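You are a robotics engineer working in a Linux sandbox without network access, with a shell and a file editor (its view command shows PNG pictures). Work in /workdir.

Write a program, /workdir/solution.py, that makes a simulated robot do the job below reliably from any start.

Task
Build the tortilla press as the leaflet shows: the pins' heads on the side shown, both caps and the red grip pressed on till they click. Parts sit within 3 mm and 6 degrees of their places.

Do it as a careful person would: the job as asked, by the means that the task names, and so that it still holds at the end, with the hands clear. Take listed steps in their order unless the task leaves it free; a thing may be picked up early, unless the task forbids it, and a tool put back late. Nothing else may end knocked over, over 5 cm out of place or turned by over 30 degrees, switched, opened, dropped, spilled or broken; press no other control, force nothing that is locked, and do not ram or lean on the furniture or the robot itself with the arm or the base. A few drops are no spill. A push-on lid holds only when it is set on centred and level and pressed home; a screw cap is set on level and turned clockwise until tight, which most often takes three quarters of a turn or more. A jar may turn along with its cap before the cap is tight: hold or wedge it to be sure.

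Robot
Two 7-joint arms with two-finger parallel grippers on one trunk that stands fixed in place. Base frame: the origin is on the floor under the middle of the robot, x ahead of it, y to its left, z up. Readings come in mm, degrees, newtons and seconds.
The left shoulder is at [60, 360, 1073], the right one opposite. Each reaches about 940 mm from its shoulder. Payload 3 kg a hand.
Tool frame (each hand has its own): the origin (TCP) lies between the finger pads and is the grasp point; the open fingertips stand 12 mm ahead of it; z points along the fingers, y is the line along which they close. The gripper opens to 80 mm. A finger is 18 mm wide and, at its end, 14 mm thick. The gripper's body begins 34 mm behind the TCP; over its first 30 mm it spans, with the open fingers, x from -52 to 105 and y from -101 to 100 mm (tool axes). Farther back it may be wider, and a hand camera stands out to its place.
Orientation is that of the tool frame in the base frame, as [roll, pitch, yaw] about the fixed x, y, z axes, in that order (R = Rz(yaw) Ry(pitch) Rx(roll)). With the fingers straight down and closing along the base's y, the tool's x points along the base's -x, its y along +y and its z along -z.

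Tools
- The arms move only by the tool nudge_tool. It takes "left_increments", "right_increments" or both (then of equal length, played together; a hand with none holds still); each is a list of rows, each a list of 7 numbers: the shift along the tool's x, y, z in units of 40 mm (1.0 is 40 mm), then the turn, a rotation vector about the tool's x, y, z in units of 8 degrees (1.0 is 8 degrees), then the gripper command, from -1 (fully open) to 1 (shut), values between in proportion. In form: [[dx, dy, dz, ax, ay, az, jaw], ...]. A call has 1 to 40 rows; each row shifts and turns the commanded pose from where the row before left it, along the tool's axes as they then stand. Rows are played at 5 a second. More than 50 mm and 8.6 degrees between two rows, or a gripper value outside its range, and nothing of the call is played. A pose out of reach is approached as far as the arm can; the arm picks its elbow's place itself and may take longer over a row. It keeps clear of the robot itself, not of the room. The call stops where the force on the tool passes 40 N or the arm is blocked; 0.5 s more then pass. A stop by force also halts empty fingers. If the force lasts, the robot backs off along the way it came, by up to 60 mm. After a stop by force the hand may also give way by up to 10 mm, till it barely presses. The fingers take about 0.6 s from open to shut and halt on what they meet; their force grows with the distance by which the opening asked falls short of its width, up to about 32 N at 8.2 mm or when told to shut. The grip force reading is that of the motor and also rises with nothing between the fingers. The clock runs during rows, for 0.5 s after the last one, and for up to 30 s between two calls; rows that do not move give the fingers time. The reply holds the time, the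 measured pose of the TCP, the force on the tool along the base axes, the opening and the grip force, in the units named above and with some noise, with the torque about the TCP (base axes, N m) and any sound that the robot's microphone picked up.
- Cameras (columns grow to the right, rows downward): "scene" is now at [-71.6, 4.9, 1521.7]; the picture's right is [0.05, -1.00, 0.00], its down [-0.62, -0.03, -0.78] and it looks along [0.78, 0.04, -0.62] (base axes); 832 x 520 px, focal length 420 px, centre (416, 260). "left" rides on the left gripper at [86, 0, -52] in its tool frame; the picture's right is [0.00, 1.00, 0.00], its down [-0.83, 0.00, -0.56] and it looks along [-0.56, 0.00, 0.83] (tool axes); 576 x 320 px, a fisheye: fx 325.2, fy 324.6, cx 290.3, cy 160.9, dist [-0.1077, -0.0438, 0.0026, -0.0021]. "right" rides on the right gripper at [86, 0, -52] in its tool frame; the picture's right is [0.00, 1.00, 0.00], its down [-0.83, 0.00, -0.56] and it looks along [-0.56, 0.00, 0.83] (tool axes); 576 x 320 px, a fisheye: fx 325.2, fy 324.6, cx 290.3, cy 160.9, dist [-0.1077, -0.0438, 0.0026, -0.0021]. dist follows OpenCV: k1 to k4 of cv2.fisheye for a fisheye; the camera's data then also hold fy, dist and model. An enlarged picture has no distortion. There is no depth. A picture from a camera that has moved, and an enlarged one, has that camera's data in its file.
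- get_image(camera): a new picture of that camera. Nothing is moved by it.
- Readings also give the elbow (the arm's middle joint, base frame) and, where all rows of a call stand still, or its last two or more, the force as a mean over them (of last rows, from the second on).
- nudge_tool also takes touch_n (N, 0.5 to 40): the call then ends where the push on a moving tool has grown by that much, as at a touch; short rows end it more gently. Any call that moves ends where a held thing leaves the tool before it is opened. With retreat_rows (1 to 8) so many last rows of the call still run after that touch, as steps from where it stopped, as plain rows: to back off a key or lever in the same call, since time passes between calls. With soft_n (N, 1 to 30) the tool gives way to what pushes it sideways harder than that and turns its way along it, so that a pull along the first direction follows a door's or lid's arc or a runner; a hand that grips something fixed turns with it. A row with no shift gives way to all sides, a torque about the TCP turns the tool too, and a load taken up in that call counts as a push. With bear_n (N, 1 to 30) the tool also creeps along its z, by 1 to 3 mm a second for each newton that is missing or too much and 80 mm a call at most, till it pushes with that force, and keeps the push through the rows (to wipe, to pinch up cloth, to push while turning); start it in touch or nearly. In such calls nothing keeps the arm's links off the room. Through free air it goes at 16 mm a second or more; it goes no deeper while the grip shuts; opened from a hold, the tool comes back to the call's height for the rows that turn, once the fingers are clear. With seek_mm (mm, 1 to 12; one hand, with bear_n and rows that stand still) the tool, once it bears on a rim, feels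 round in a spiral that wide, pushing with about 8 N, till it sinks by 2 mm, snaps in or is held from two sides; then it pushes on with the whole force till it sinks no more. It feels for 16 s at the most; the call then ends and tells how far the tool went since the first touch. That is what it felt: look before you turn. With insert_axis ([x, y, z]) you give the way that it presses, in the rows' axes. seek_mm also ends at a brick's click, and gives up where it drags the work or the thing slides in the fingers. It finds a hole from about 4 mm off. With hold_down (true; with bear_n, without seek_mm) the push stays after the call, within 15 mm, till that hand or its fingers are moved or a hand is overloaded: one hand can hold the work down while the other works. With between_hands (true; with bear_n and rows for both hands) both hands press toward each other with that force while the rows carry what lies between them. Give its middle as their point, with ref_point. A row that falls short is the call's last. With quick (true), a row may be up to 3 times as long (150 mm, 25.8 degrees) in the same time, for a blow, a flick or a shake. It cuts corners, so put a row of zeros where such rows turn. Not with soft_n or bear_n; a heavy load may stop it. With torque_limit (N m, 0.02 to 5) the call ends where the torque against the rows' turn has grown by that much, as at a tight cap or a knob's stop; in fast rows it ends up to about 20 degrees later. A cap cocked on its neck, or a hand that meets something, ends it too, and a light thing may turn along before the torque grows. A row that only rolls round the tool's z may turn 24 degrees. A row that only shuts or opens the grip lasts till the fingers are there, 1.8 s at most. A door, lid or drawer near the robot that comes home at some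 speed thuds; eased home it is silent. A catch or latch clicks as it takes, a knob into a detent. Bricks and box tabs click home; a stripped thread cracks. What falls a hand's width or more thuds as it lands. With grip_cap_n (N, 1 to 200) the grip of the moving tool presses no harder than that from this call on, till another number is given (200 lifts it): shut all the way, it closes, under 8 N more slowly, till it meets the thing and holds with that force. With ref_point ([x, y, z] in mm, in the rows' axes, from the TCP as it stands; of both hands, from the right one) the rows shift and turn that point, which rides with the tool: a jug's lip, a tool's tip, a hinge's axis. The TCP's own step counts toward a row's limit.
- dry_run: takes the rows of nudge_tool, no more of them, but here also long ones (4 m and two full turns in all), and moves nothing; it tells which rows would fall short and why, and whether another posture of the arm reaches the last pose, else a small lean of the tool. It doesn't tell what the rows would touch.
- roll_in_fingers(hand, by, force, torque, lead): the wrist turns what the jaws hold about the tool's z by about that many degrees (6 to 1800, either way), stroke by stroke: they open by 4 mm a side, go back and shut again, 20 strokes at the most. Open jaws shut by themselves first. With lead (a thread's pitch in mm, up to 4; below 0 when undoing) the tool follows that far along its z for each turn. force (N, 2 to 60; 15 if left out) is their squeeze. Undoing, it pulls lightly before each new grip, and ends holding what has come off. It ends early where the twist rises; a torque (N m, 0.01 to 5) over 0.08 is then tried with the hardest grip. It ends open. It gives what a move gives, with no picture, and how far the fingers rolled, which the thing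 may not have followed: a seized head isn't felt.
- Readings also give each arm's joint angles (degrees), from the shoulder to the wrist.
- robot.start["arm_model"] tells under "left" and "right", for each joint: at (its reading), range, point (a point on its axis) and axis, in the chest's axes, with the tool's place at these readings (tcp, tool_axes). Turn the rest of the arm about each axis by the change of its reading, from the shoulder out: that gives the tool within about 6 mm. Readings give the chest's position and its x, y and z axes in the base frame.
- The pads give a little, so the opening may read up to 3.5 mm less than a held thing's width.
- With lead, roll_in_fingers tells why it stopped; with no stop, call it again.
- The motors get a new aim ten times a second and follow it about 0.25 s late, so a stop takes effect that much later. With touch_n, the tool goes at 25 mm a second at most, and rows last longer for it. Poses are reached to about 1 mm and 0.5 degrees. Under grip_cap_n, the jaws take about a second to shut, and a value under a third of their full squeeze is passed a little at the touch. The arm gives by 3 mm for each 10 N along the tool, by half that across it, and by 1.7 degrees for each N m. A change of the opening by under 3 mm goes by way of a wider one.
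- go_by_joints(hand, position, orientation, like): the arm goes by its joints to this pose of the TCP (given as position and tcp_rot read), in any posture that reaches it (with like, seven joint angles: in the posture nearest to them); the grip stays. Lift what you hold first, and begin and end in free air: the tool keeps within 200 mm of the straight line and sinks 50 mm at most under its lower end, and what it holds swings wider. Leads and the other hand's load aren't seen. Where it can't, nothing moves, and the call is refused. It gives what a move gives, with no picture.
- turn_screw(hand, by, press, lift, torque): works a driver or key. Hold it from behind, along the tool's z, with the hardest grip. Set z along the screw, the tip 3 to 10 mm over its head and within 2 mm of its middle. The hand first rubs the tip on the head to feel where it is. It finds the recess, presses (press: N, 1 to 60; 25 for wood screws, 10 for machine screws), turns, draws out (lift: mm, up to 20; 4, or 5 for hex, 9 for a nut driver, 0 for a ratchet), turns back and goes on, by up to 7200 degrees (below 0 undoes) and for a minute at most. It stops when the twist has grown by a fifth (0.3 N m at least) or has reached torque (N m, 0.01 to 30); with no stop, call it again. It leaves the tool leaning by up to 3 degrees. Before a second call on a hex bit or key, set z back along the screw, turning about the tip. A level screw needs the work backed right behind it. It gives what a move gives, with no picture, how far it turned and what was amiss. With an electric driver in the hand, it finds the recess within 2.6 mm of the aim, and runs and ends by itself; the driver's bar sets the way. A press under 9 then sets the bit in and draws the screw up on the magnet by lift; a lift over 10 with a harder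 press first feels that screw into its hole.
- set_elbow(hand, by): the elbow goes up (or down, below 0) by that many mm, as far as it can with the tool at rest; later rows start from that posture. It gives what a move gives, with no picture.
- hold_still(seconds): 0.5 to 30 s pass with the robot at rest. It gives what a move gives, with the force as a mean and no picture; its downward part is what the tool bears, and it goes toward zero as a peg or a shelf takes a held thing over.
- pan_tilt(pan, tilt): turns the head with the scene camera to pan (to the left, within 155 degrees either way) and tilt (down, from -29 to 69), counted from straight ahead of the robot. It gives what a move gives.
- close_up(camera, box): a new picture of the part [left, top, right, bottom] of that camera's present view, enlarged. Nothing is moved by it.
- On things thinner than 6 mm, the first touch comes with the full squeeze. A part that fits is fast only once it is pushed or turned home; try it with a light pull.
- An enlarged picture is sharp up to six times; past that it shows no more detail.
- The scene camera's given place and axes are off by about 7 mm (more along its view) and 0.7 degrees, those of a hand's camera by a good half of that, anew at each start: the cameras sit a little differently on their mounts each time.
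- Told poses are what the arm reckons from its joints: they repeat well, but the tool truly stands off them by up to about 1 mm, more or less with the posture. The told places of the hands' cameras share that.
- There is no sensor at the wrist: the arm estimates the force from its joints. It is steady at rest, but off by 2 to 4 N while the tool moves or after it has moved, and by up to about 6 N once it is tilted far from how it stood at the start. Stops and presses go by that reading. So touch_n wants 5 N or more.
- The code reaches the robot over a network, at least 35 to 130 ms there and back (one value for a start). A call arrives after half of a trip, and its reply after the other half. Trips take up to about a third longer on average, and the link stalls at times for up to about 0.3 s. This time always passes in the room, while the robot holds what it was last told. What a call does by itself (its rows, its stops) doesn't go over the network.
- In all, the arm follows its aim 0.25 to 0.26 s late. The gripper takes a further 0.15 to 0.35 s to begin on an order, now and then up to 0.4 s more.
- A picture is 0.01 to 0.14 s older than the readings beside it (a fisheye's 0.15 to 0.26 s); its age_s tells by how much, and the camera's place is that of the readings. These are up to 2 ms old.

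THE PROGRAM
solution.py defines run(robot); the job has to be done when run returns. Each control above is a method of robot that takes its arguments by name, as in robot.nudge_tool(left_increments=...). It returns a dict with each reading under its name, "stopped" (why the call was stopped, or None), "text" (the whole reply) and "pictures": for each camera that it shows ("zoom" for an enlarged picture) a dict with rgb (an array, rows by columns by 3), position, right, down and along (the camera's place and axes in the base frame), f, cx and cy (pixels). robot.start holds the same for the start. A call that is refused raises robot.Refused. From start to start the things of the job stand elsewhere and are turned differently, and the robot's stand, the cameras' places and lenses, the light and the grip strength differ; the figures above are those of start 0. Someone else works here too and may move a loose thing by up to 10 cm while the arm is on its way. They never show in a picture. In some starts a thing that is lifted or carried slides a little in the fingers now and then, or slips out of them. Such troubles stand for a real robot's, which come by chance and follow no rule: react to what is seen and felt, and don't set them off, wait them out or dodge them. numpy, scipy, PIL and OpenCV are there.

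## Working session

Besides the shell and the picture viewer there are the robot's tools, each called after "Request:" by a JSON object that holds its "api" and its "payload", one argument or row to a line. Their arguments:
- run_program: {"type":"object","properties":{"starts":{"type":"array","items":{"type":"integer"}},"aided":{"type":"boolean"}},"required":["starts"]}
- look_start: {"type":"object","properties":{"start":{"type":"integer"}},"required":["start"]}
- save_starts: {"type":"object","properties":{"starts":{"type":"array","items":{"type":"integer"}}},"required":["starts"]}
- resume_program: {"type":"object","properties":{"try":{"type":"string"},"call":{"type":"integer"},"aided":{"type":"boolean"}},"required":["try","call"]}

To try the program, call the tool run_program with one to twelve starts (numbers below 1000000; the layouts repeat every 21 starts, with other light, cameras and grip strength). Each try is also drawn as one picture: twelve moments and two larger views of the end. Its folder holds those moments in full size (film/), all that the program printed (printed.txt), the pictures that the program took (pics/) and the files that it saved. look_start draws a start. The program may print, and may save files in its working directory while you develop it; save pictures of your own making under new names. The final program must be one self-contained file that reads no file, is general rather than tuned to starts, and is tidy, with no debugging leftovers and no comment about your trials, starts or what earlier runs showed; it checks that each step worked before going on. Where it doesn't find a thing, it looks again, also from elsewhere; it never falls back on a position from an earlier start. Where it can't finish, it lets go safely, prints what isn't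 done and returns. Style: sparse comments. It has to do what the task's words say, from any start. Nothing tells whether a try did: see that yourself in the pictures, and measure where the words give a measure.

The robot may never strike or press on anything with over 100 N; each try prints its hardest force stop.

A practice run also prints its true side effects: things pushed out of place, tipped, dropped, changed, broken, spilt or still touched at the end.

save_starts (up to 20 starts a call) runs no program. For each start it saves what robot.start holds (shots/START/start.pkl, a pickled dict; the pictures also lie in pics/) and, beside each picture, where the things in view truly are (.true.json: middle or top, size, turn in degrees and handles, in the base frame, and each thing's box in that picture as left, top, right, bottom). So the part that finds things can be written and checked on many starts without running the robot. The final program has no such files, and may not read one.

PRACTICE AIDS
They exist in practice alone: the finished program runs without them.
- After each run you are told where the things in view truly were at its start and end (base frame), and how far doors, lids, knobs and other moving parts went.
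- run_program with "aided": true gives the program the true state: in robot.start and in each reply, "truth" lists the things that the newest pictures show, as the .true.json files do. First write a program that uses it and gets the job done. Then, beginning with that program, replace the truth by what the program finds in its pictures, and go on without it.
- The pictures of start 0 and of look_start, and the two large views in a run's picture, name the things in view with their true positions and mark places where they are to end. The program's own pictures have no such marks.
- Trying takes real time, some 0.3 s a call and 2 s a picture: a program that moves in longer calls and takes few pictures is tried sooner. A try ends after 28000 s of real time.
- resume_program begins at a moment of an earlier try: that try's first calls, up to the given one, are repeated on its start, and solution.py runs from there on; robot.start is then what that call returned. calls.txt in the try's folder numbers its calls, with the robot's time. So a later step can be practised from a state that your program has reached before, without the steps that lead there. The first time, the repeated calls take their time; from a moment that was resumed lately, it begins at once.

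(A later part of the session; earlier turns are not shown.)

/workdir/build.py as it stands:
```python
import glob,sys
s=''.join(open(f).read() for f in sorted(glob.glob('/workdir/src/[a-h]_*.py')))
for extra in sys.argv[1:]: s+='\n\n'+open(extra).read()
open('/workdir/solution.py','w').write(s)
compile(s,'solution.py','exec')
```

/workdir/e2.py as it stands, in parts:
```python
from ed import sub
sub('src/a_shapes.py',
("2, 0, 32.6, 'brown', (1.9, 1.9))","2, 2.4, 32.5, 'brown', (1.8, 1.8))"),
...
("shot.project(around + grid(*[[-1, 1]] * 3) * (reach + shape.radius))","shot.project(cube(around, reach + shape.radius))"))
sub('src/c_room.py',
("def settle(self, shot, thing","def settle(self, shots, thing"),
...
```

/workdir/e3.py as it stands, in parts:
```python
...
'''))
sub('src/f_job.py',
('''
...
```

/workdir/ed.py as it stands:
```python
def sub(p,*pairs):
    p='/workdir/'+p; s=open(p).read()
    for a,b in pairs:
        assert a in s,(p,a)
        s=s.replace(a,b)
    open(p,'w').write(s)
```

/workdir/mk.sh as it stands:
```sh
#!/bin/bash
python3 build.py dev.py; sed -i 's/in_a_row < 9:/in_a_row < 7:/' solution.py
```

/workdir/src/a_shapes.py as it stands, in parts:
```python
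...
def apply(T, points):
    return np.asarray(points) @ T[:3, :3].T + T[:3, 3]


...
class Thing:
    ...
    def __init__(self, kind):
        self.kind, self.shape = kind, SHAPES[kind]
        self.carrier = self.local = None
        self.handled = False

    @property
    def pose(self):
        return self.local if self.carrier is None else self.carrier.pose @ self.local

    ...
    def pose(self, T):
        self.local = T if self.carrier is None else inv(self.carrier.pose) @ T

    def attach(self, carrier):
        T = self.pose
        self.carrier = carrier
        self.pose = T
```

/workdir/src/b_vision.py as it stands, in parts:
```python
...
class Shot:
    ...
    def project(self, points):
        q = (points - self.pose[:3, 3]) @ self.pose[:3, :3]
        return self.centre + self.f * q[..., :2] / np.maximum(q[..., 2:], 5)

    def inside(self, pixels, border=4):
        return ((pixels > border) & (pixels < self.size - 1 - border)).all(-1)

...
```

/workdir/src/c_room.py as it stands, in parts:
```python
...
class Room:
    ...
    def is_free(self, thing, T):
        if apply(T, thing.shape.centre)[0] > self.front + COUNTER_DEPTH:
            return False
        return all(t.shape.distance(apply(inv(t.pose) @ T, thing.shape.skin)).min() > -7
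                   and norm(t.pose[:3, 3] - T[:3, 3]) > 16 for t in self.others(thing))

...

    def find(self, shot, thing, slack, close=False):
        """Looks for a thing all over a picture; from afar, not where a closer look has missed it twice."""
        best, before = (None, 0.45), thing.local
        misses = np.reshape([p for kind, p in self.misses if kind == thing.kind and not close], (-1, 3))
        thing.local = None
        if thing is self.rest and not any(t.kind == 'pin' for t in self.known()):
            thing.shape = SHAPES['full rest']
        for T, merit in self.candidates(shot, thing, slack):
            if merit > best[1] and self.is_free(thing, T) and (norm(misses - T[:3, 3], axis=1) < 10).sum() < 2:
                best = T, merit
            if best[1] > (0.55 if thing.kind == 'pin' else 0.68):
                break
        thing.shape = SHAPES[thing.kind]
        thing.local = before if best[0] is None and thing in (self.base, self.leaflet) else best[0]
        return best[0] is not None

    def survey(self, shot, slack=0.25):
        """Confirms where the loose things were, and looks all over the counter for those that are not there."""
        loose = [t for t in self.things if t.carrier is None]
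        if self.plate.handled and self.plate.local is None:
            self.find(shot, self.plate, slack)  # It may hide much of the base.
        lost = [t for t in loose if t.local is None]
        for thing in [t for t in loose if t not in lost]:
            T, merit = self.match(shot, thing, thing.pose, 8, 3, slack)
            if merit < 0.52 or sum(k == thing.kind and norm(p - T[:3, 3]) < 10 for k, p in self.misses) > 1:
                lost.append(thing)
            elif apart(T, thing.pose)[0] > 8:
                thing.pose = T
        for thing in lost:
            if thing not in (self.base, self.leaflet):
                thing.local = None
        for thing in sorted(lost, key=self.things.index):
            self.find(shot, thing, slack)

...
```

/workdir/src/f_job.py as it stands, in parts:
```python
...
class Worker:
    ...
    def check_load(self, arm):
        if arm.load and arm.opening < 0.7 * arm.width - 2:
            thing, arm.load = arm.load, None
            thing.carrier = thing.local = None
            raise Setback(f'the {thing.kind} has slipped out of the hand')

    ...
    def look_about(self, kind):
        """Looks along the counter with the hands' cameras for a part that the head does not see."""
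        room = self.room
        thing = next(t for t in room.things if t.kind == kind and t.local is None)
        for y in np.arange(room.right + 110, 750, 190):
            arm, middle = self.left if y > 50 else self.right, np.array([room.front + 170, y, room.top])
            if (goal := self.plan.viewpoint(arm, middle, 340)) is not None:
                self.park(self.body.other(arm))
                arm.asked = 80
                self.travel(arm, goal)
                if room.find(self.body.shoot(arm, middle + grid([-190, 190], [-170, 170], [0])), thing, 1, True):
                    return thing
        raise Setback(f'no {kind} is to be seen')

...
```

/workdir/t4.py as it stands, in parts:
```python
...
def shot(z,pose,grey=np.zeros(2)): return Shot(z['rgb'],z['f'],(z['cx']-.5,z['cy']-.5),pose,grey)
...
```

View /workdir/pics/a.png

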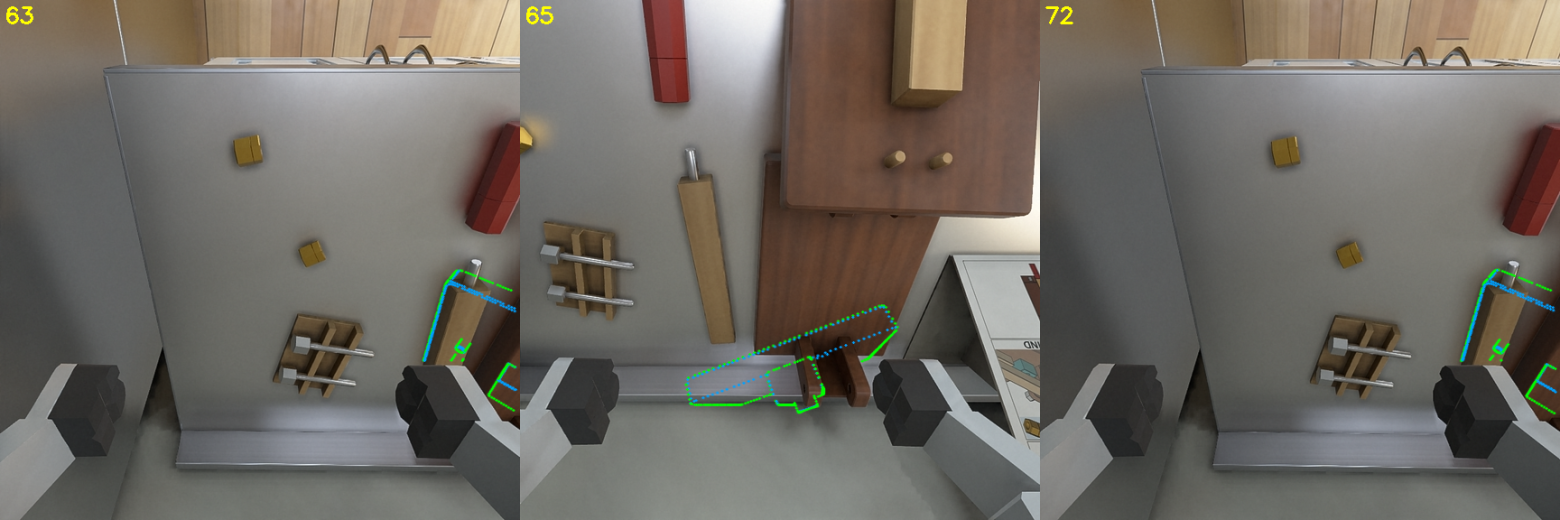

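```bash
cd /workdir; grep -n "local = None\|local, t.carrier\|\.local = " src/*.py | grep None; python3 - <<'E'
from ed import sub
sub('src/a_shapes.py',("""        self.handled = False

""","""        self.handled, self.lost_at = False, np.zeros(3)

"""),("""        self.carrier = carrier
        self.pose = T
""","""        self.carrier = carrier
        self.pose = T

    def lose(self):
        if self.local is not None:
            self.lost_at = self.pose[:3, 3]
        self.carrier = self.local = None
"""))
sub('src/c_room.py',("""        \"\"\"Looks for a thing all over a picture; from afar, not where a closer look has missed it twice.\"\"\"
        best, before = (None, 0.45), thing.local
        misses = np.reshape([p for kind, p in self.misses if kind == thing.kind and not close], (-1, 3))
        thing.local = None
""","""        \"\"\"Looks for a thing all over a picture, but not where closer looks have missed it time and again.\"\"\"
        best, before = (None, 0.45), thing.local
        thing.lose()
"""),("""            if merit > best[1] and self.is_free(thing, T) and (norm(misses - T[:3, 3], axis=1) < 10).sum() < 2:
""","""            in_view = shot.inside(shot.project(apply(T, thing.shape.centre)))
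            if merit > best[1] and in_view and self.is_free(thing, T) and self.times_missed(thing, T) < 2 + close:
"""),("""            if merit < 0.52 or sum(k == thing.kind and norm(p - T[:3, 3]) < 10 for k, p in self.misses) > 1:
""","""            if merit < 0.52 or self.times_missed(thing, T) > 1:
"""),("""            if thing not in (self.base, self.leaflet):
                thing.local = None
""","""            if thing not in (self.base, self.leaflet):
                thing.lose()
"""),("""    def find(self, shot, thing, slack, close=False):
""","""    def times_missed(self, thing, T):
        return sum(kind == thing.kind and norm(point - T[:3, 3]) < 10 for kind, point in self.misses)

    def find(self, shot, thing, slack, close=False):
"""))
sub('src/f_job.py',("""            thing.carrier = thing.local = None
""","""            thing.lose()
"""),("""        for y in np.arange(room.right + 110, 750, 190):
""","""        ys = np.arange(room.right + 110, 750, 190)
        for y in [np.clip(thing.lost_at[1], ys[0], ys[-1]), *sorted(ys, key=lambda y: abs(y - thing.lost_at[1]))]:
"""))
E
awk 'length>120' src/*.py; cat src/d_arm.py
```

```text
src/a_shapes.py:286:        self.carrier = self.local = None
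src/a_shapes.py:295:        self.local = T if self.carrier is None else inv(self.carrier.pose) @ T
src/c_room.py:235:        thing.local = None
src/c_room.py:244:        thing.local = before if best[0] is None and thing in (self.base, self.leaflet) else best[0]
src/c_room.py:261:                thing.local = None
src/f_job.py:26:            thing.carrier = thing.local = None
src/f_job.py:40:            thing.local = None


# ---------------------------------------------------------------- the arms and cameras

MOUNT = frame((86.1, 0, -51.6), rot(Y * -34.208) @ rot(Z * 90))
DOWN = np.diag([1.0, -1, -1])


def hull_points(x0, x1, y0, y1, z0, z1, step, padding):
    points = grid(*[np.linspace(a, b, int(np.ceil((b - a) / step)) + 1) for a, b in ((x0, x1), (y0, y1), (z0, z1))])
    points = points[((points == points.min(0)) | (points == points.max(0))).any(1)]
    return np.c_[points, np.full(len(points), padding)]


# Boxes round the hand in the tool frame, each with a spacing for points on it and the room that these are to keep.
HAND_BOXES = [(-22, 22, -101, 101, -60, -34, 9, 2), (-32, 32, -101, 101, -100, -60, 16, 4),
              (-52, -30, -17, 17, -90, -34, 9, 2), (74, 111, -14, 14, -85, -48, 9, 4),
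              (32, 74, -9, 9, -110, -68, 12, 3), (-50, 50, -50, 50, -280, -100, 30, 8)]
FINGER_BOXES = [(-9, 9, 0, 14, -6, 9, 4, 0.7), (-6, 6, 0, 13, 11, 12, 4, 0.7),
                (-10, 10, 10, 21, -14, -13, 5, 1), (-10, 10, 13, 27, -33, -21, 6, 1)]
PALM, FINGER = (np.vstack([hull_points(*box) for box in boxes]) for boxes in (HAND_BOXES, FINGER_BOXES))
HAND, KNUCKLE = (Shape([Solid(rect(*box[:4]), 2, *box[4:6]) for box in HAND_BOXES[:n]], step=50) for n in (6, 1))


def hand_points(opening):
    finger = FINGER + [0, opening / 2, 0, 0]
    return np.vstack([PALM, finger, finger * [1, -1, 1, 1]])


def pointing(heading, tilt=0, lean=0):
    """Fingers down with the camera toward a heading; tilt lowers the camera, lean turns about the heading."""
    return rot(Z * heading) @ rot(X * lean) @ rot(Y * tilt) @ DOWN


HEAD_POSES = [(7, 36), (0, 40), (13, 33)]
PARKING = {1: frame((400, 480, 1270), pointing(130)), -1: frame((400, -275, 1270), pointing(230))}


class Arm:
    """One arm: its readings, its kinematics and its camera."""

    def __init__(self, side, start):
        self.side, self.sign = side, 1 if side == 'left' else -1
        model, chest = start['arm_model'][side], frame(start['chest position'], np.array(start['chest axes']).T)
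        self.zero, self.limits = np.array(model['at']), np.array(model['range'])
        self.hubs, self.axes = apply(chest, model['point']), unit(np.array(model['axis']) @ chest[:3, :3].T)
        self.tool = chest @ frame(model['tcp'], Rotation.from_matrix(np.array(model['tool_axes']).T).as_matrix())
        self.roll_sense = np.sign(self.axes[6] @ self.tool[:3, 2])
        self.lens = start['pictures'][side]
        self.mount, self.grey = MOUNT, grey_of(self.lens['rgb'])
        self.size = np.array(self.lens['rgb'].shape[1::-1])
        self.asked, self.load, self.width = 80, None, None
        self.read(start)

    def read(self, reply):
        def value(name):
            return np.array(reply[f'{self.side}_{name}'], float)
        self.pose = frame(value('position'), Rotation.from_euler('xyz', value('tcp_rot'), degrees=True).as_matrix())
        self.joints, self.force = value('joint angles'), value('contact_force')
        self.opening = float(value('gripper_width'))

    def forward(self, joints):
        turns = rot(self.axes * (joints - self.zero)[:, None])
        R, p, axes, hubs = np.eye(3), np.zeros(3), np.zeros((7, 3)), np.zeros((7, 3))
        for i in range(7):
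            axes[i], hubs[i] = R @ self.axes[i], R @ self.hubs[i] + p
            R = R @ turns[i]
            p = hubs[i] - R @ self.hubs[i]
        return frame(p, R) @ self.tool, axes, hubs

    def correction(self, joints, goal, swivel=None):
        """The least change of the joints toward a pose, and how far off it is; swivel is for the third joint."""
        T, axes, hubs = self.forward(joints)
        pull, twist = (0, 0) if swivel is None else (50, np.radians(swivel - joints[2]))
        error = np.r_[goal[:3, 3] - T[:3, 3], 200 * np.radians(turn_of(goal @ inv(T))), pull * twist]
        J = np.vstack([np.cross(axes, T[:3, 3] - hubs).T, 200 * axes.T, pull * np.eye(7)[2]])
        step = np.degrees(np.linalg.solve(J.T @ J + 20 * np.eye(7), J.T @ error))
        return step * min(1, 25 / (abs(step).max() + 1e-9)), norm(error)

    def spare(self, joints):
        return np.minimum(joints - self.limits[:, 0], self.limits[:, 1] - joints).min()

    def posture(self, goal, inward=0):
        """Joint angles for a pose, with the elbow up or swung inward by some degrees; None if it is out of reach."""
        out = goal[:3, 3] - self.hubs[0]
        if norm(out) > 920:
            return None
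        joints = np.array([-self.sign * np.degrees(np.arctan2(out[1], out[0])), 25, 0, 80, 0, 90, 0])
        joints[6] = self.roll_sense * turn_of(inv(self.forward(joints)[0]) @ goal)[2]
        for _ in range(16):
            step, error = self.correction(joints, goal, -inward)
            if error < 1:
                joints[6] = wrap(joints[6] - self.limits[6].mean()) + self.limits[6].mean()
                return joints if self.spare(joints) > 9 and joints[3] > 36 else None
            joints = joints + step
            joints[3] = max(joints[3], 30)
        return None

    def track(self, joints, path):
        """The postures that the arm takes along a path."""
        postures = []
        for T in path:
            for _ in range(3):
                joints = joints + self.correction(joints, T)[0]
            postures.append(joints)
        return postures

    def elbow(self, joints):
        return self.forward(joints)[2][3]

    def links(self, joints):
        """Balls round the elbow and the forearm."""
        _, axes, hubs = self.forward(joints)
        along = hubs[4] + np.outer(np.linspace(0, 1, 6), axes[4] * (axes[4] @ (hubs[3] - hubs[4])))
        return np.c_[np.vstack([along, hubs[3] + 55 * axes[3], hubs[3] - 55 * axes[3]]), np.full(8, 60)]

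    def leg(self, start, end, stride, like=None):
        """Poses along a straight line; a long roll goes the way round that the wrist allows in the end posture."""
        tip = swing(start[:3, 2], end[:3, 2])
        roll = turn_of(start[:3, :3].T @ rot(-tip) @ end[:3, :3])[2]
        like = self.posture(end) if like is None and abs(roll) > 20 else like
        if like is not None:
            a = self.posture(start) if apart(start, self.pose)[1] > 5 else None
            wanted = self.roll_sense * (like - (self.joints if a is None else a))[6]
            roll = wanted + wrap(roll - wanted)
        shift = end[:3, 3] - start[:3, 3]
        n = int(max(1, np.ceil(max(norm(shift) / stride, np.hypot(norm(tip), roll) / 7))))
        shares = np.cumsum([0.4] + [1] * n + [0.4]) / (n + 0.8) if n > 2 else np.arange(1, n + 1) / n
        return [frame(start[:3, 3] + s * shift, rot(s * tip) @ start[:3, :3] @ rot(Z * s * roll)) for s in shares]

    def rows(self, poses):
        steps = [inv(a) @ b for a, b in zip([self.pose] + poses, poses)]
        return [[*map(float, s[:3, 3] / 40), *map(float, turn_of(s) / 8), 1 - self.asked / 40] for s in steps]

    def pixels(self, points):
        """Where points lie in the fisheye picture."""
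        lens, q = self.lens, apply(inv(self.pose @ self.mount), points)
        angle = np.minimum(np.arctan2(norm(q[:, :2], axis=1), q[:, 2]), 1.1)
        radius = angle * (1 + sum(k * angle ** (2 * i + 2) for i, k in enumerate(lens['dist'])))
        return unit(q[:, :2]) * radius[:, None] * [lens['f'], lens['fy']] + [lens['cx'], lens['cy']]

    def sees(self, point):
        return np.all(abs(self.pixels([point]) - self.size / 2) < self.size / 2)

    def box(self, points, widest):
        """The part of the picture that holds these points."""
        pixels = self.pixels(points)
        lo, hi = np.clip(pixels.min(0) - 6, 0, self.size), np.clip(pixels.max(0) + 6, 0, self.size)
        half = np.minimum(np.clip((hi - lo).max(), 90, widest), self.size) / 2
        middle = np.clip((lo + hi) / 2, half, self.size - half)
        return [int(v) for v in np.r_[middle - half, middle + half]]


class Body:
    """The calls to the robot."""

    def __init__(self, robot):
        self.robot = robot
        self.left, self.right = self.arms = [Arm(side, robot.start) for side in ('left', 'right')]
        self.scene, self.scene_error, self.clicks = robot.start['pictures']['scene'], np.eye(4), 0

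    def other(self, arm):
        return self.left if arm is self.right else self.right

    def call(self, name, **arguments):
        try:
            reply = getattr(self.robot, name)(**arguments)
        except self.robot.Refused as refusal:
            raise Setback(f'{name} was refused: {refusal}') from None
        if 'left_position' in reply:
            for arm in self.arms:
                arm.read(reply)
        heard = reply['text'].partition('heard:')[2].partition('\n')[0]
        self.clicks += ('snap' in heard or 'click' in heard) - ('pop' in heard)
        return reply

    def play(self, paths, pause=0, **options):
        """Plays a path for each arm given; tells why it was stopped, if it was."""
        length = max(map(len, paths.values())) + pause
        rows = {arm: arm.rows(path + (path[-1:] or [arm.pose]) * (length - len(path))) for arm, path in paths.items()}
        for first in range(0, length, 40):
            chunk = {f'{arm.side}_increments': rows[arm][first:first + 40] for arm in rows}
            if stopped := self.call('nudge_tool', **chunk, **options)['stopped']:
                return stopped
        return None

    def follow(self, arm, path):
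        stopped = self.play({arm: path}, 1)
        distance, angle = apart(arm.pose, path[-1])
        if stopped or distance > 12 or angle > 4:
            raise Setback(f'the {arm.side} hand did not get to its place ({stopped})')

    def go(self, arm, goal, stride=25):
        self.follow(arm, arm.leg(arm.pose, goal, stride))

    def trim(self, arm, goal, within=0.6):
        for _ in range(3):
            if np.all(np.array(apart(arm.pose, goal)) < (within, 0.7 * within)):
                break
            self.go(arm, goal, 10)

    def feel(self, arm, goal, force=8, stride=5):
        """Goes straight toward a pose and stops at a touch; tells whether it touched."""
        return bool(self.play({arm: arm.leg(arm.pose, goal, stride)}, touch_n=force))

    def swing_elbow(self, arm, joints):
        """Takes another posture with the hand in the same pose, if there is a way."""
        turn = Rotation.from_matrix(arm.pose[:3, :3]).as_euler('xyz', degrees=True)
        with contextlib.suppress(Setback):
            self.call('go_by_joints', hand=arm.side, position=arm.pose[:3, 3].tolist(), orientation=turn.tolist(),
                      like=joints.tolist())

    def set_jaws(self, arm, opening):
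        arm.asked = float(opening)
        self.play({arm: []}, 3)

    def shut(self, arm, opening=0):
        """Closes the fingers gently, then squeezes."""
        arm.asked = float(opening)
        self.play({arm: []}, 1, grip_cap_n=12)
        self.play({arm: []}, 3, grip_cap_n=200)

    def zoom(self, camera, box):
        return self.call('close_up', camera=camera, box=box)['pictures']['zoom']

    def shoot(self, arm, points, widest=np.inf):
        picture = self.zoom(arm.side, arm.box(points, widest))
        return Shot(picture['rgb'], picture['f'], (picture['cx'] - 0.5, picture['cy'] - 0.5), arm.pose @ arm.mount,
                    arm.grey, [(finger_shape(arm.opening), arm.pose), (KNUCKLE, arm.pose)])

    def shoot_scene(self, points):
        whole, size = self.scene, np.array(self.scene['rgb'].shape[1::-1])
        q = apply(inv(camera_pose(whole) @ self.scene_error), points)
        pixels = whole['f'] * q[:, :2] / q[:, 2:] + [whole['cx'], whole['cy']]
        half = size * np.clip(((np.ptp(pixels, axis=0) + 8) / size).max(), 1 / 6, 1) / 2
        middle = np.clip((pixels.min(0) + pixels.max(0)) / 2, half, size - half)
        picture = self.zoom('scene', [int(v) for v in np.r_[middle - half, middle + half]])
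        hands = [(shape, arm.pose) for arm in self.arms for shape in (HAND, finger_shape(arm.opening))]
        return Shot(picture['rgb'], picture['f'], (picture['cx'] - 0.5, picture['cy'] - 0.5),
                    camera_pose(picture) @ self.scene_error, grey_of(whole['rgb']), hands)

    def calibrate(self, arm):
        """Finds how the camera sits on the hand from where it sees the finger pads."""
        best = 0
        for opening in (80, 68, 56):
            if opening != arm.asked:
                self.set_jaws(arm, opening)
            fingers = finger_shape(arm.opening)
            shot = self.shoot(arm, apply(arm.pose, grid([-14, 14], [-1, 1], [-6, 12]) * [1, arm.opening / 2 + 22, 1]))
            shot.pose, shot.screen = MOUNT, []
            (_, T), = search(shot, fingers, [np.eye(4)], grid(*[spread(11, 1)] * 3), 1)
            T, support = fit([shot], fingers, T, (4, 4, 4, 0.4, 0.3, 0.4), 1, prior=np.eye(4))
            if support > best:
                best, arm.mount = support, inv(T) @ MOUNT
            if best > 0.75:
                break

    def panorama(self, ahead):
        """The scene picture with enlarged tiles set in along the counter."""
        self.scene = whole = self.call('get_image', camera='scene')['pictures']['scene']
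        height, width = whole['rgb'].shape[:2]
        rgb = cv2.resize(whole['rgb'], None, fx=3, fy=3, interpolation=cv2.INTER_CUBIC).astype(np.float32)
        f, centre, pose = 3 * whole['f'], 3 * np.array([whole['cx'], whole['cy']]) - 0.5, camera_pose(whole)
        for left, y in ((24, 650), (264, 100), (504, -400)):
            q = apply(inv(pose), [ahead, y, COUNTER_HEIGHT + 20])
            top = int(np.clip(whole['cy'] + whole['f'] * q[1] / q[2] - 85, 0, height - 170))
            tile = self.zoom('scene', [left, top, left + 272, top + 170])
            scale = f / tile['f']
            warp = np.c_[scale * np.eye(2), centre - scale * (np.array([tile['cx'], tile['cy']]) - 0.5)]
            fade = np.pad(np.ones(np.array(tile['rgb'].shape[:2]) - 40, np.float32), 20, 'linear_ramp')
            fade, tile = (cv2.warpAffine(image, warp, (3 * width, 3 * height)) for image in (fade, tile['rgb']))
            gain = np.median((rgb[fade > 0.99][::9] + 1) / (tile[fade > 0.99][::9] + 1.0), 0)
            rgb += fade[..., None] * (tile * gain.astype(np.float32) - rgb)
        return Shot(np.clip(rgb, 0, 255).astype(np.uint8), f, centre, pose @ self.scene_error, grey_of(whole['rgb']))
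```

```bash
cd /workdir; cat src/e_plan.py
```

```text
# ---------------------------------------------------------------- choosing grasps and ways

# Where a part may be held: the point, the axis that the fingers close along (None: any across a round part),
# the width, and how far ahead of the TCP the point may lie.
DEEP, ANY, TIPS = (2, 3.5, 5, 6.5), (2, 4, 6.5, 9, 11), (6, 7, 8)
SHAFT = 8
HOLDS = {
    'plate': [((7, 0, 30.5), Y, 32, DEEP)],
    'block': [((0, 0, 0), Y, 56, ANY), ((0, 0, 0), X, 40, ANY), ((0, 0, 0), Z, 30, ANY)],
    'lever': [((-5, 0, 0), Y, 32, ANY), ((-35, 0, 0), Y, 32, ANY), ((30, 0, 0), Y, 32, ANY), ((0, 0, 0), Z, 22, ANY)],
    'grip': [((-5, 0, 0), None, 28, DEEP)],
    'cap': [((-3, 0, 0), None, 22, DEEP)],
    'pin': [((-42, 0, 0), None, 22, DEEP), ((4, 0, 0), None, SHAFT, TIPS), ((37, 0, 0), None, SHAFT, TIPS)],
    'rest': [((4, y, 13), X, 40, ANY) for y in (-51, 51)],
}
# In the leaflet's order: where each part belongs on the base, the way that it goes in, and from how far.
SEATS = {
    'plate': (frame((-17.9, 0, 32.6)), -Z, 86),
    'low pin': (level(-109.2, -2.7, 62.6, 90), Y, 84),
    'low cap': (level(-109.2, 43.6, 62.3, -90), -Y, 18),
    'block': (frame((53.8, 0, 67.8)), -Z, 20),
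    'lever': (frame((-10.8, 0, 94)), -Z, 34),
    'high pin': (level(105.2, -2.7, 94, 90), Y, 84),
    'high cap': (level(105.2, 43.6, 93.7, -90), -Y, 18),
    'grip': (frame((-152.3, 0, 94)), X, 35),
}
UNDER = {'block': 'plate', 'grip': 'lever'}
HINGES = {'plate': np.array([-109.2, 0, 62.6]), 'lever': np.array([105.2, 0, 94])}
PRESSED = ('low cap', 'high cap', 'grip')
AIM_OFF = {'lever': -2}
TOLERANCE = (3, 6)
TILTS = (0, 6, -6, 12, -12, 18, -18, 25, 33, 42)
STEEPEST, TIPPING = 36, 31
BERTH, LONG_TURN, INLAND, EASY_REACH = 140, 40, 95, 770
BASE_PLAY = (1.5, 1.5, 0.3, 0.1, 0.1, 0.3)
FLIPS = {'block': [rot(Z * 180), rot(X * 180), rot(Y * 180)], 'lever': [rot(X * 180)]}


def backed(T, distance):
    return T @ frame((0, 0, -distance))


class Grasp:
    def __init__(self, tool, thing, width):
        self.tool, self.width = tool, width
        self.held = inv(tool) @ thing.pose
        self.opening = min(width + (11 if thing.kind == 'pin' else 16), 80)
        self.back = 140 if thing.shape.radius > 100 else 75


class Planner:
    def __init__(self, room):
        self.room, self.caution = room, 2

    def gap(self, points, ignore=()):
        """The least room left between padded points and the counter, the walls and the things."""
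        room, p, padding = self.room, points[:, :3], points[:, 3]
        free = np.minimum(np.maximum(p[:, 2] - room.top, room.front - 10 - p[:, 0]), room.front + 495 - p[:, 0])
        free = np.minimum(free, np.maximum(p[:, 1] - (room.right - 52), room.front - 220 - p[:, 0]))
        for thing in room.known(*ignore):
            T = thing.pose
            near = norm(p - apply(T, thing.shape.centre), axis=1) < thing.shape.radius + 40
            if near.any():
                distance = thing.shape.distance(apply(inv(T), p[near])) - (10 if thing is room.leaflet else 0)
                free[near] = np.minimum(free[near], distance)
        return (free - padding).min()

    def hand_gap(self, tool, opening, load=None, ignore=()):
        points = hand_points(opening)
        if load is not None:
            points = np.vstack([points, np.c_[apply(load.local, load.shape.skin), np.zeros(len(load.shape.skin))]])
        return self.gap(np.c_[apply(tool, points[:, :3]), points[:, 3]], [load, *ignore])

    def link_gap(self, arm, joints):
        """The room that the elbow and the forearm keep from what stands to the right of the counter."""
        balls = arm.links(joints)
        out = balls[:, :2] * [-1, 1] + [self.room.front - 220, 45 - self.room.right]
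        return (np.where(out.min(1) > 0, norm(out, axis=1), out.max(1)) - balls[:, 3]).min()

    def postures(self, arm, T):
        """The postures for a pose that keep the arm clear, the one with the highest elbow first."""
        for inward in (0, 15, 30, 45):
            if (joints := arm.posture(T, inward)) is None:
                return
            if self.link_gap(arm, joints) > (18 if arm.load else 25):
                yield joints

    def reaches(self, arm, *poses):
        """Whether the arm gets to these poses. While a grasp is still to be chosen, some reach is kept in reserve."""
        for T in poses:
            if arm.sign * T[1, 3] < arm.sign * PARKING[-arm.sign][1, 3] + 100:
                return False
            joints = next(self.postures(arm, T), None)
            if joints is None or (joints[3] < 36 + 7 * self.caution and not arm.load):
                return False
        return True

    def fits(self, arm, tool, openings, ignore=()):
        least = -0.5 if arm.load else 0
        return self.reaches(arm, tool) and all(self.hand_gap(tool, o, ignore=ignore) > least for o in openings)

    def leeways(self, arm, postures):
        """How well postures keep from the furniture and from the ends of the joints' ranges, up to a score of 20."""
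        return [min(self.link_gap(arm, joints), 4 * arm.spare(joints), 20) for joints in postures]

    def elbow_swing(self, arm, path, stops, ends):
        """At which stop on a path the arm had best change its posture, to which, and the leeway that it then has."""
        def free(a, b):
            between = (arm.forward(a + share * (b - a))[0] for share in (0.2, 0.5, 0.8))
            return all(self.hand_gap(T, arm.opening, arm.load) > 18 for T in between)

        ahead = [arm.joints] + arm.track(arm.joints, path)
        before = self.leeways(arm, ahead)
        before = [20 if i <= stops[0] and v > min(before[0], 10) - 3 else v for i, v in enumerate(before)]
        awkward = ends and norm(arm.elbow(ahead[-1]) - arm.elbow(ends[0])) > 90
        best, needed = (0, None, min(before)), min(before) + (-1 if awkward else 6)
        for end in ends:
            if needed < 20:
                back = arm.track(end, path[::-1] + [arm.pose])[::-1]
                after = self.leeways(arm, back)
                for stop in stops:
                    leeway, joints = min(before[:stop + 1] + after[stop:]), back[stop]
                    if leeway > needed and abs(joints[1]) > 12 and abs(joints[2]) < 70 and free(ahead[stop], joints):
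                        best, needed = (stop, joints, leeway), leeway
        return best

    def viewpoint(self, arm, point, distance):
        for tilt, heading in itertools.product((0, 12, 24), (180, 150, 210, 120, 240)):
            R = pointing(heading, tilt)
            tool = frame(point - R @ apply(MOUNT, Z * distance), R)
            if self.reaches(arm, tool) and self.hand_gap(tool, 80) > 25:
                return tool
        return None

    def grasps(self, thing):
        """Ways to take a thing as it lies, the plainest first; each comes as a list of ever shallower grasps."""
        T, options = thing.pose, []
        liked = {'pin': 12, 'cap': 12}.get(thing.kind, 0)
        for rank, (point, axis, width, rises) in enumerate(HOLDS[thing.kind]):
            if axis is not None:
                closings = [T[:3, :3] @ axis]
            elif abs(T[2, 0]) < 0.75:
                closings = [unit(np.cross(Z, T[:3, 0]))]
            else:
                closings = [T[:3, :3] @ rot(X * a) @ Z for a in np.arange(0, 180, thing.shape.period)]
                point = X * np.sign(T[2, 0]) * (thing.shape.hi[0] - 7)
            leans = spread(24 if width == SHAFT else 8 if axis is None else 0, 4)
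            closings = [closing for closing in closings if abs(closing[2]) < 0.5]
            for closing, side, tilt, lean in itertools.product(closings, (1, -1), TILTS, leans):
                heading = np.degrees(np.arctan2(-side * closing[0], side * closing[1]))
                facing = rot(Z * heading)[:, 0] @ T[:3, 0] > 0
                cost = 10 * rank + abs(tilt - liked) / 3 + abs(lean) + 5 * facing
                lean += np.degrees(np.arcsin(side * closing[2]))
                options.append((cost, apply(T, point), width, rises, heading, tilt, lean))
        for _, point, width, rises, heading, tilt, lean in sorted(options, key=lambda o: o[0]):
            yield [Grasp(backed(frame(point, pointing(heading, tilt, lean)), rise), thing, width) for rise in rises]

    def grasp(self, arm, thing, usable):
        """The plainest grasp that is free, in reach and good for what comes next."""
        if norm(thing.pose[:3, 3] - arm.hubs[0]) > 950:
            return None
        for depths in self.grasps(thing):
            if usable(depths[-1]) and self.reaches(arm, depths[0].tool, backed(depths[-1].tool, 40)):
                free = (g for g in depths
                        if all(self.hand_gap(backed(g.tool, d), g.opening) > 0 for d in (0, 12, 30, 60)))
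                if grasp := next(filter(usable, itertools.islice(free, 2)), None):
                    return grasp
        return None

    def seating(self, arm, thing, held, width, seat, on=None):
        """The pose of the hand when what it holds is home, or None if it can't bring it there."""
        if width == SHAFT:
            return None
        home, way, distance = SEATS[seat]
        base = self.room.base.pose if on is None else on
        home, way = base @ home, base[:3, :3] @ way
        if thing.shape.period:
            tool = home @ inv(held)
            sideways = np.cross(Z, home[:3, 0])
            away = np.sign(sideways[0]) if thing.kind != 'grip' else 1
            lean = away * np.degrees(np.arctan2(tool[:3, 2] @ sideways, -tool[2, 2]))
            leans = (0, 10, -10) if thing.kind == 'grip' else (8, 16, 24, 32, 0)
            tools = [turned(tool, home[:3, 0] * away * (a - lean), home[:3, 3]) for a in leans]
        else:
            tools = [home @ frame(R=flip) @ inv(held) for flip in [np.eye(3)] + FLIPS.get(thing.kind, [])]
        if thing.kind == 'cap' and (tools[0][:3, 0] @ way > 0 or tools[0][:3, 2] @ way < -0.03):
            return None
        spare = 3 if thing.kind == 'pin' else 0
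        for tool in tools:
            if (tool[2, 2] < -0.5 and self.fits(arm, shifted(tool, -way * spare), (width, width + 9), [thing])
                    and self.fits(arm, shifted(tool, -way * distance), (width,), [thing])):
                return tool
        return None

    def good_for(self, arm, thing, seat):
        """A test whether a grasp lets the hand bring a thing to a seat."""
        answers = {}

        def usable(grasp):
            key = tuple(np.round(grasp.held[:3] * [20, 20, 20, 1]).ravel())
            if key not in answers:
                answers[key] = self.seating(arm, thing, grasp.held, grasp.width, seat) is not None
            return answers[key]
        return usable

    def places(self, thing, near, *arms):
        """Free poses for a thing on the counter; first those near a point, off the edge and in easy reach."""
        room, stance = self.room, stances(thing.kind)[0]

        def cost(spot):
            stretch = max(0, *(norm(spot - arm.hubs[0, :2]) - EASY_REACH for arm in arms))
            return norm(spot - near[:2]) + 3 * max(0, room.front + INLAND - spot[0]) + 8 * stretch

        for x, y in sorted(grid(room.front + np.arange(45, 240, 25), np.arange(-400, 600, 25)), key=cost):
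            for yaw in (0, -45, -90, 45, 90, 135, -135, 180):
                T = level(x, y, room.top, yaw) @ stance
                points = apply(T, thing.shape.skin)
                if points[:, 0].min() > room.front + 22 and points[:, 1].min() > room.right + 30 and all(
                        t.shape.distance(apply(inv(t.pose), points)).min() > 24 for t in room.known(thing)):
                    yield T

    def layings(self, thing, held, width, place):
        """Poses of the hand that leave a thing in a place. One that was standing is let go on an edge, to tip over."""
        def steepest(flips, count):
            return sorted((flat @ frame(R=flip) @ inv(held) for flip in flips), key=lambda T: T[2, 2])[:count]

        flat, period = level(*place[:3, 3], yaw_of(place)), thing.shape.period
        if period:
            tools = steepest(rot(np.outer(np.arange(0, 360, period), X)), 0 if width == SHAFT else 2)
            tools += steepest(rot(np.outer(np.arange(0, 360, 10), X)), 2)
        else:
            tools = steepest([np.eye(3)] + FLIPS.get(thing.kind, []), 2)
        for tool in tools:
            erect = swing(tool[:3, 2], -Z)
            if norm(erect) < STEEPEST + TIPPING:
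                tool = turned(tool, unit(erect) * max(0, norm(erect) - STEEPEST), place[:3, 3])
                yield shifted(tool, Z * (self.room.top - apply(tool @ held, thing.shape.points)[:, 2].min()))

    def setting_down(self, arm, thing, held, width, place):
        return next((T for T in self.layings(thing, held, width, place) if self.reaches(arm, backed(T, 50))
                     and self.fits(arm, shifted(T, Z), (width, width + 9), [thing])), None)

    def dropping(self, arm, place):
        """A pose of the hand that brings what it holds, however that lies, close above a place; or None."""
        points = np.vstack([hand_points(arm.width)[:, :3], apply(arm.load.local, arm.load.shape.skin)])
        for heading in (180, 90, 270, 0):
            R = pointing(heading)
            x, y, _ = place[:3, 3] - R @ arm.load.local[:3, 3]
            tool = frame((x, y, self.room.top + 2 - (points @ R[2]).min()), R)
            if self.reaches(arm, tool, backed(tool, 50)) and self.hand_gap(tool, min(80, arm.width + 12), arm.load) > 0:
                return tool
        return None

    def relay(self, giver, taker, thing, usable):
        """A grasp for one hand, and a place to leave the thing in, from where a hand gets a usable grasp."""
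        home, lying = thing.pose, stances(thing.kind)[0]
        first = self.grasp(giver, thing, lambda g: list(self.layings(thing, g.held, g.width, lying)))
        thing.pose = lying
        hopeful = first and any(usable(depths[-1]) for depths in self.grasps(thing))
        thing.pose = home
        if not hopeful:
            return None
        middle = np.array([self.room.front + INLAND, 250 * giver.sign if giver is taker else 0])
        places = (place for place in itertools.islice(self.places(thing, middle, giver, taker), 400)
                  if self.setting_down(giver, thing, first.held, first.width, place) is not None)
        return next((place for place in itertools.islice(places, 90)
                     if self.holds_at(thing, place, lambda: self.grasp(taker, thing, usable))), None)

    def holds_at(self, thing, place, test):
        """Whether a test would hold with the thing in another place, also if it ended up a little off."""
        home = thing.local
        for off in (self.caution, -self.caution):
            thing.pose = shifted(turned(place, Z * off), (X + Y) * off)
            if not (passed := test()):
                break
        thing.local = home
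        return passed

    def tugs(self, arms, thing, fetchable):
        """Ways to draw a part to where it can be fetched: the hand, its pose on top of the part, and the shift."""
        room, home = self.room, thing.pose
        skin, middle = apply(home, thing.shape.skin), apply(home, thing.shape.centre)

        def clearance(shift):
            return min([t.shape.distance(apply(inv(t.pose), skin[skin[:, 2] > middle[2] - 4] + shift)).min()
                        for t in room.known(thing)] + [(skin + shift)[:, 0].min() - room.front])

        shifts = [rot(Z * a) @ X * distance for a in range(0, 360, 30) for distance in (20, 40, 70, 110)]
        shifts = [v for v in shifts if abs(room.floor_at(*(middle + v)[:2]) - room.floor_at(*middle[:2])) < 1
                  and all(clearance(v * share) > min(clearance(0), 8) - 1 for share in (0.1, 0.25, 0.5, 0.75, 1))]
        for shift in sorted(shifts, key=lambda v: norm(v) / 6 - min(clearance(v), 60))[:12]:
            worth = self.holds_at(thing, shifted(home, shift), fetchable)
            for ahead, arm, heading in itertools.product((0, 5, 10) if worth else (), arms, (180, 135, 225, 90, 270)):
                tool = frame([*(middle + ahead * unit(shift))[:2], skin[:, 2].max() + 12], pointing(heading))
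                if all(self.fits(arm, shifted(tool, v), [0], [thing]) for v in (Z * 70, 0, shift / 2, shift)):
                    yield arm, inv(home) @ tool, shift

    def within_reach(self, arm, T):
        inward = unit((arm.hubs[0] - T[:3, 3]) * [1, 1, 0])
        return next((U for U in (shifted(T, inward * d) for d in range(0, 160, 20))
                     if arm.posture(U) is not None), T)

    def way(self, arm, goal, stride, then):
        """A path to a goal from where the hand can go on to another pose: in two parts, with a posture between them.

        The way to a pose that is near is straight; any other goes up, across and down, as low as is safe.
        A part is carried over the counter rather than along its edge.
        """
        start, opening, room = arm.pose, max(arm.opening, arm.asked), self.room
        beyond, ends = arm.leg(goal, then, 25), list(self.postures(arm, then))

        def gaps(path):
            return (self.hand_gap(T, opening, arm.load) for T in thinned(np.array(path), 24))

        def raised(T, height, back, aside):
            back = np.clip(T[0, 3] - room.front - (INLAND if arm.load else -100), 0, back)
            return self.within_reach(arm, shifted(T, [-back, -arm.sign * aside, max(0, room.top + height - T[2, 3])]))

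        def inland(T):
            return self.within_reach(arm, shifted(T, X * max(0, room.front + INLAND - T[0, 3]))) if arm.load else T

        def leg(a, b, step=stride):
            return arm.leg(a, b, min(stride, step)) if apart(a, b)[0] > 1 else []

        at_ends = min(gaps([start, goal]))
        if np.all(np.array(apart(start, goal)) < (130, 20)):
            path = arm.leg(start, goal, min(stride, 12))
            if all(g > min(at_ends - 1, 8) for g in gaps(arm.leg(start, goal, 6))) \
                    and min(self.leeways(arm, arm.track(arm.joints, path + beyond))) > 0:
                return [], None, path
        for aside, height, back in itertools.product((0, 120), (60, 90, 125, 160, 200, 250), (0, 90)):
            high = [raised(T, height, back, aside) for T in (start, goal)]
            a, b = map(inland, high)
            across = leg(high[0], a) + arm.leg(a, b, stride, ends[0] if ends else None) + leg(b, high[1])
            least = min(14, min(gaps(high)) - 1) if height > 160 else 14
            if all(g > least for g in gaps(across)):
                up, down = leg(start, high[0], 16), leg(high[1], goal, 16)
                if all(g > min(at_ends, 6 if aside else 0) - 1 for g in gaps([start] + up + down)):
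                    path, stops = up + across + down, range(len(up), len(up + across) + 1)
                    stop, joints, leeway = self.elbow_swing(arm, path + beyond, stops, ends)
                    if leeway > 4:
                        return path[:stop], joints, path[stop:]
        raise Setback(f'there is no free way for the {arm.side} hand')

    def slide_gap(self, path):
        """The least room that the base keeps from loose things on its way along these poses."""
        room, least = self.room, np.inf
        slab = room.base.shape.solids[0]
        rim = thinned(slab.edges[:, 0], 16)
        for thing in room.known(room.base):
            middle = apply(thing.pose, thing.shape.centre)
            for T in path:
                if thing.carrier is None and norm(T[:3, 3] - middle) < thing.shape.radius + 190:
                    least = min(least, slab.distance(apply(inv(T) @ thing.pose, thing.shape.skin)).min(),
                                thing.shape.distance(apply(inv(thing.pose) @ T, rim)).min())
        return least

    def slides(self, yaw, wanted_y):
        """Free ways to slide the base to the front of the counter and turn it to a yaw, the best first.

        A long turn is a stroke of its own, made on the spot where there is most room for it.
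        """
        start = self.room.base.pose
        (x, y, z), now = start[:3, 3], yaw_of(start)
        front, by = self.room.front + BERTH, wrap(yaw - now + 90) - 90
        margin = min(8, self.slide_gap([start]) - 2)

        def line(*stops):
            return [level(*(a[:2] + (b[:2] - a[:2]) * s), z, a[2] + (b[2] - a[2]) * s)
                    for a, b in zip(np.array(stops), np.array(stops)[1:])
                    for s in np.linspace(0, 1, int(max(norm(b[:2] - a[:2]) / 5, abs(b[2] - a[2]) / 2)) + 2)[1:]]

        def tightness(hub):
            gap = self.slide_gap([level(*hub, z, now + a) for a in np.linspace(0, by, 25)])
            return abs(hub[1] - y) / 50 - min(gap, 20) - 0.8 * hub[0]

        if abs(by) > LONG_TURN:
            hubs = sorted(grid(front + np.array([5, -3]), y + spread(100, 5)), key=tightness)[:8]
            routes = [[(*hub, now + np.sign(by) * LONG_TURN), (*hub, now + by)]
                      for hub in hubs[:3] if norm(hub - (x, y)) < 15]
            routes += [[*via, (*hub, now)] for hub in hubs for via in ([], [(hub[0], y, now)])]
        else:
            ends = sorted(wanted_y + spread(130, 10), key=lambda v: abs(v - wanted_y - 1))
            routes = ([*via, (front, end, now + by)] for end in ends if self.slide_gap([level(front, end, z, yaw)]) > 12
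                      for via in ([], [(front, y, now + by)], [(x, end, now + by)]))
        paths = (line((x, y, now), *route) for route in routes)
        return (path for path in paths if self.slide_gap(path[::3]) > margin)

    def base_holds(self, path):
        """Holds on the posts or on what is pinned to them, each with an opening and the part of a path it suits."""
        base = self.room.base
        turns = np.cumsum(wrap(np.diff([yaw_of(T) for T in [base.pose] + path])))
        pins = sum(t.kind == 'pin' and t.carrier is base for t in self.room.things)
        points = sorted([(-109.2, 0, 64), (105.2, 0, 82)], key=lambda p: apply(base.pose, p)[0])
        points += ([], [(-11, 0, 68)], [(40, 0, 97), (-50, 0, 97)])[pins]
        if abs(turns[-1]) > LONG_TURN:
            # A plain grip slips in a long turn. Set aslant, the fingers take the tall posts like a spanner.
            for heading in (180, 0):
                yield frame((105.2, 0, 82), pointing(heading - 51.5 * np.sign(turns[-1]))), 53, path
        for tilt, point, heading in itertools.product((0, 18), points, (180, 0)):
            yield frame(point, pointing(heading, tilt)), 0, path[:(abs(turns) <= LONG_TURN).sum()]

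    def drag(self, arms, whole):
        """The hand, hold and opening that take the base farthest along a path, and that part of the path."""
        base, best = self.room.base, (None, None, None, [])
        riders = [base] + [t for t in self.room.things if t.carrier is base]
        arms = sorted(arms, key=lambda a: norm(a.hubs[0] - whole[len(whole) // 2][:3, 3]))
        for (hold, opening, path), arm in itertools.product(self.base_holds(whole), arms):
            tool = base.pose @ hold
            if len(path) > len(best[3]) and self.fits(arm, tool, [80, 68 if opening else 80]) \
                    and self.fits(arm, backed(tool, 75), [80]):
                count, roll = 0, arm.posture(tool)[6]
                for index in [*range(4, len(path) - 1, 5), len(path) - 1]:
                    tool = path[index] @ hold
                    if not self.fits(arm, tool, [80], riders) or not self.reaches(arm, backed(tool, 50)):
                        break
                    roll, before = arm.posture(tool)[6], roll
                    if abs(roll - before) > 90:
                        break
                    count = index + 1
                if count > len(best[3]):
                    best = arm, hold, opening, path[:count]
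        return best
```

```bash
cd /workdir; cp -r src src_v10; printf '\nlow pin\n' > dev.cfg; echo "{'plate':2}" > odds.cfg; ./mk.sh
```

```text
(no output)
```

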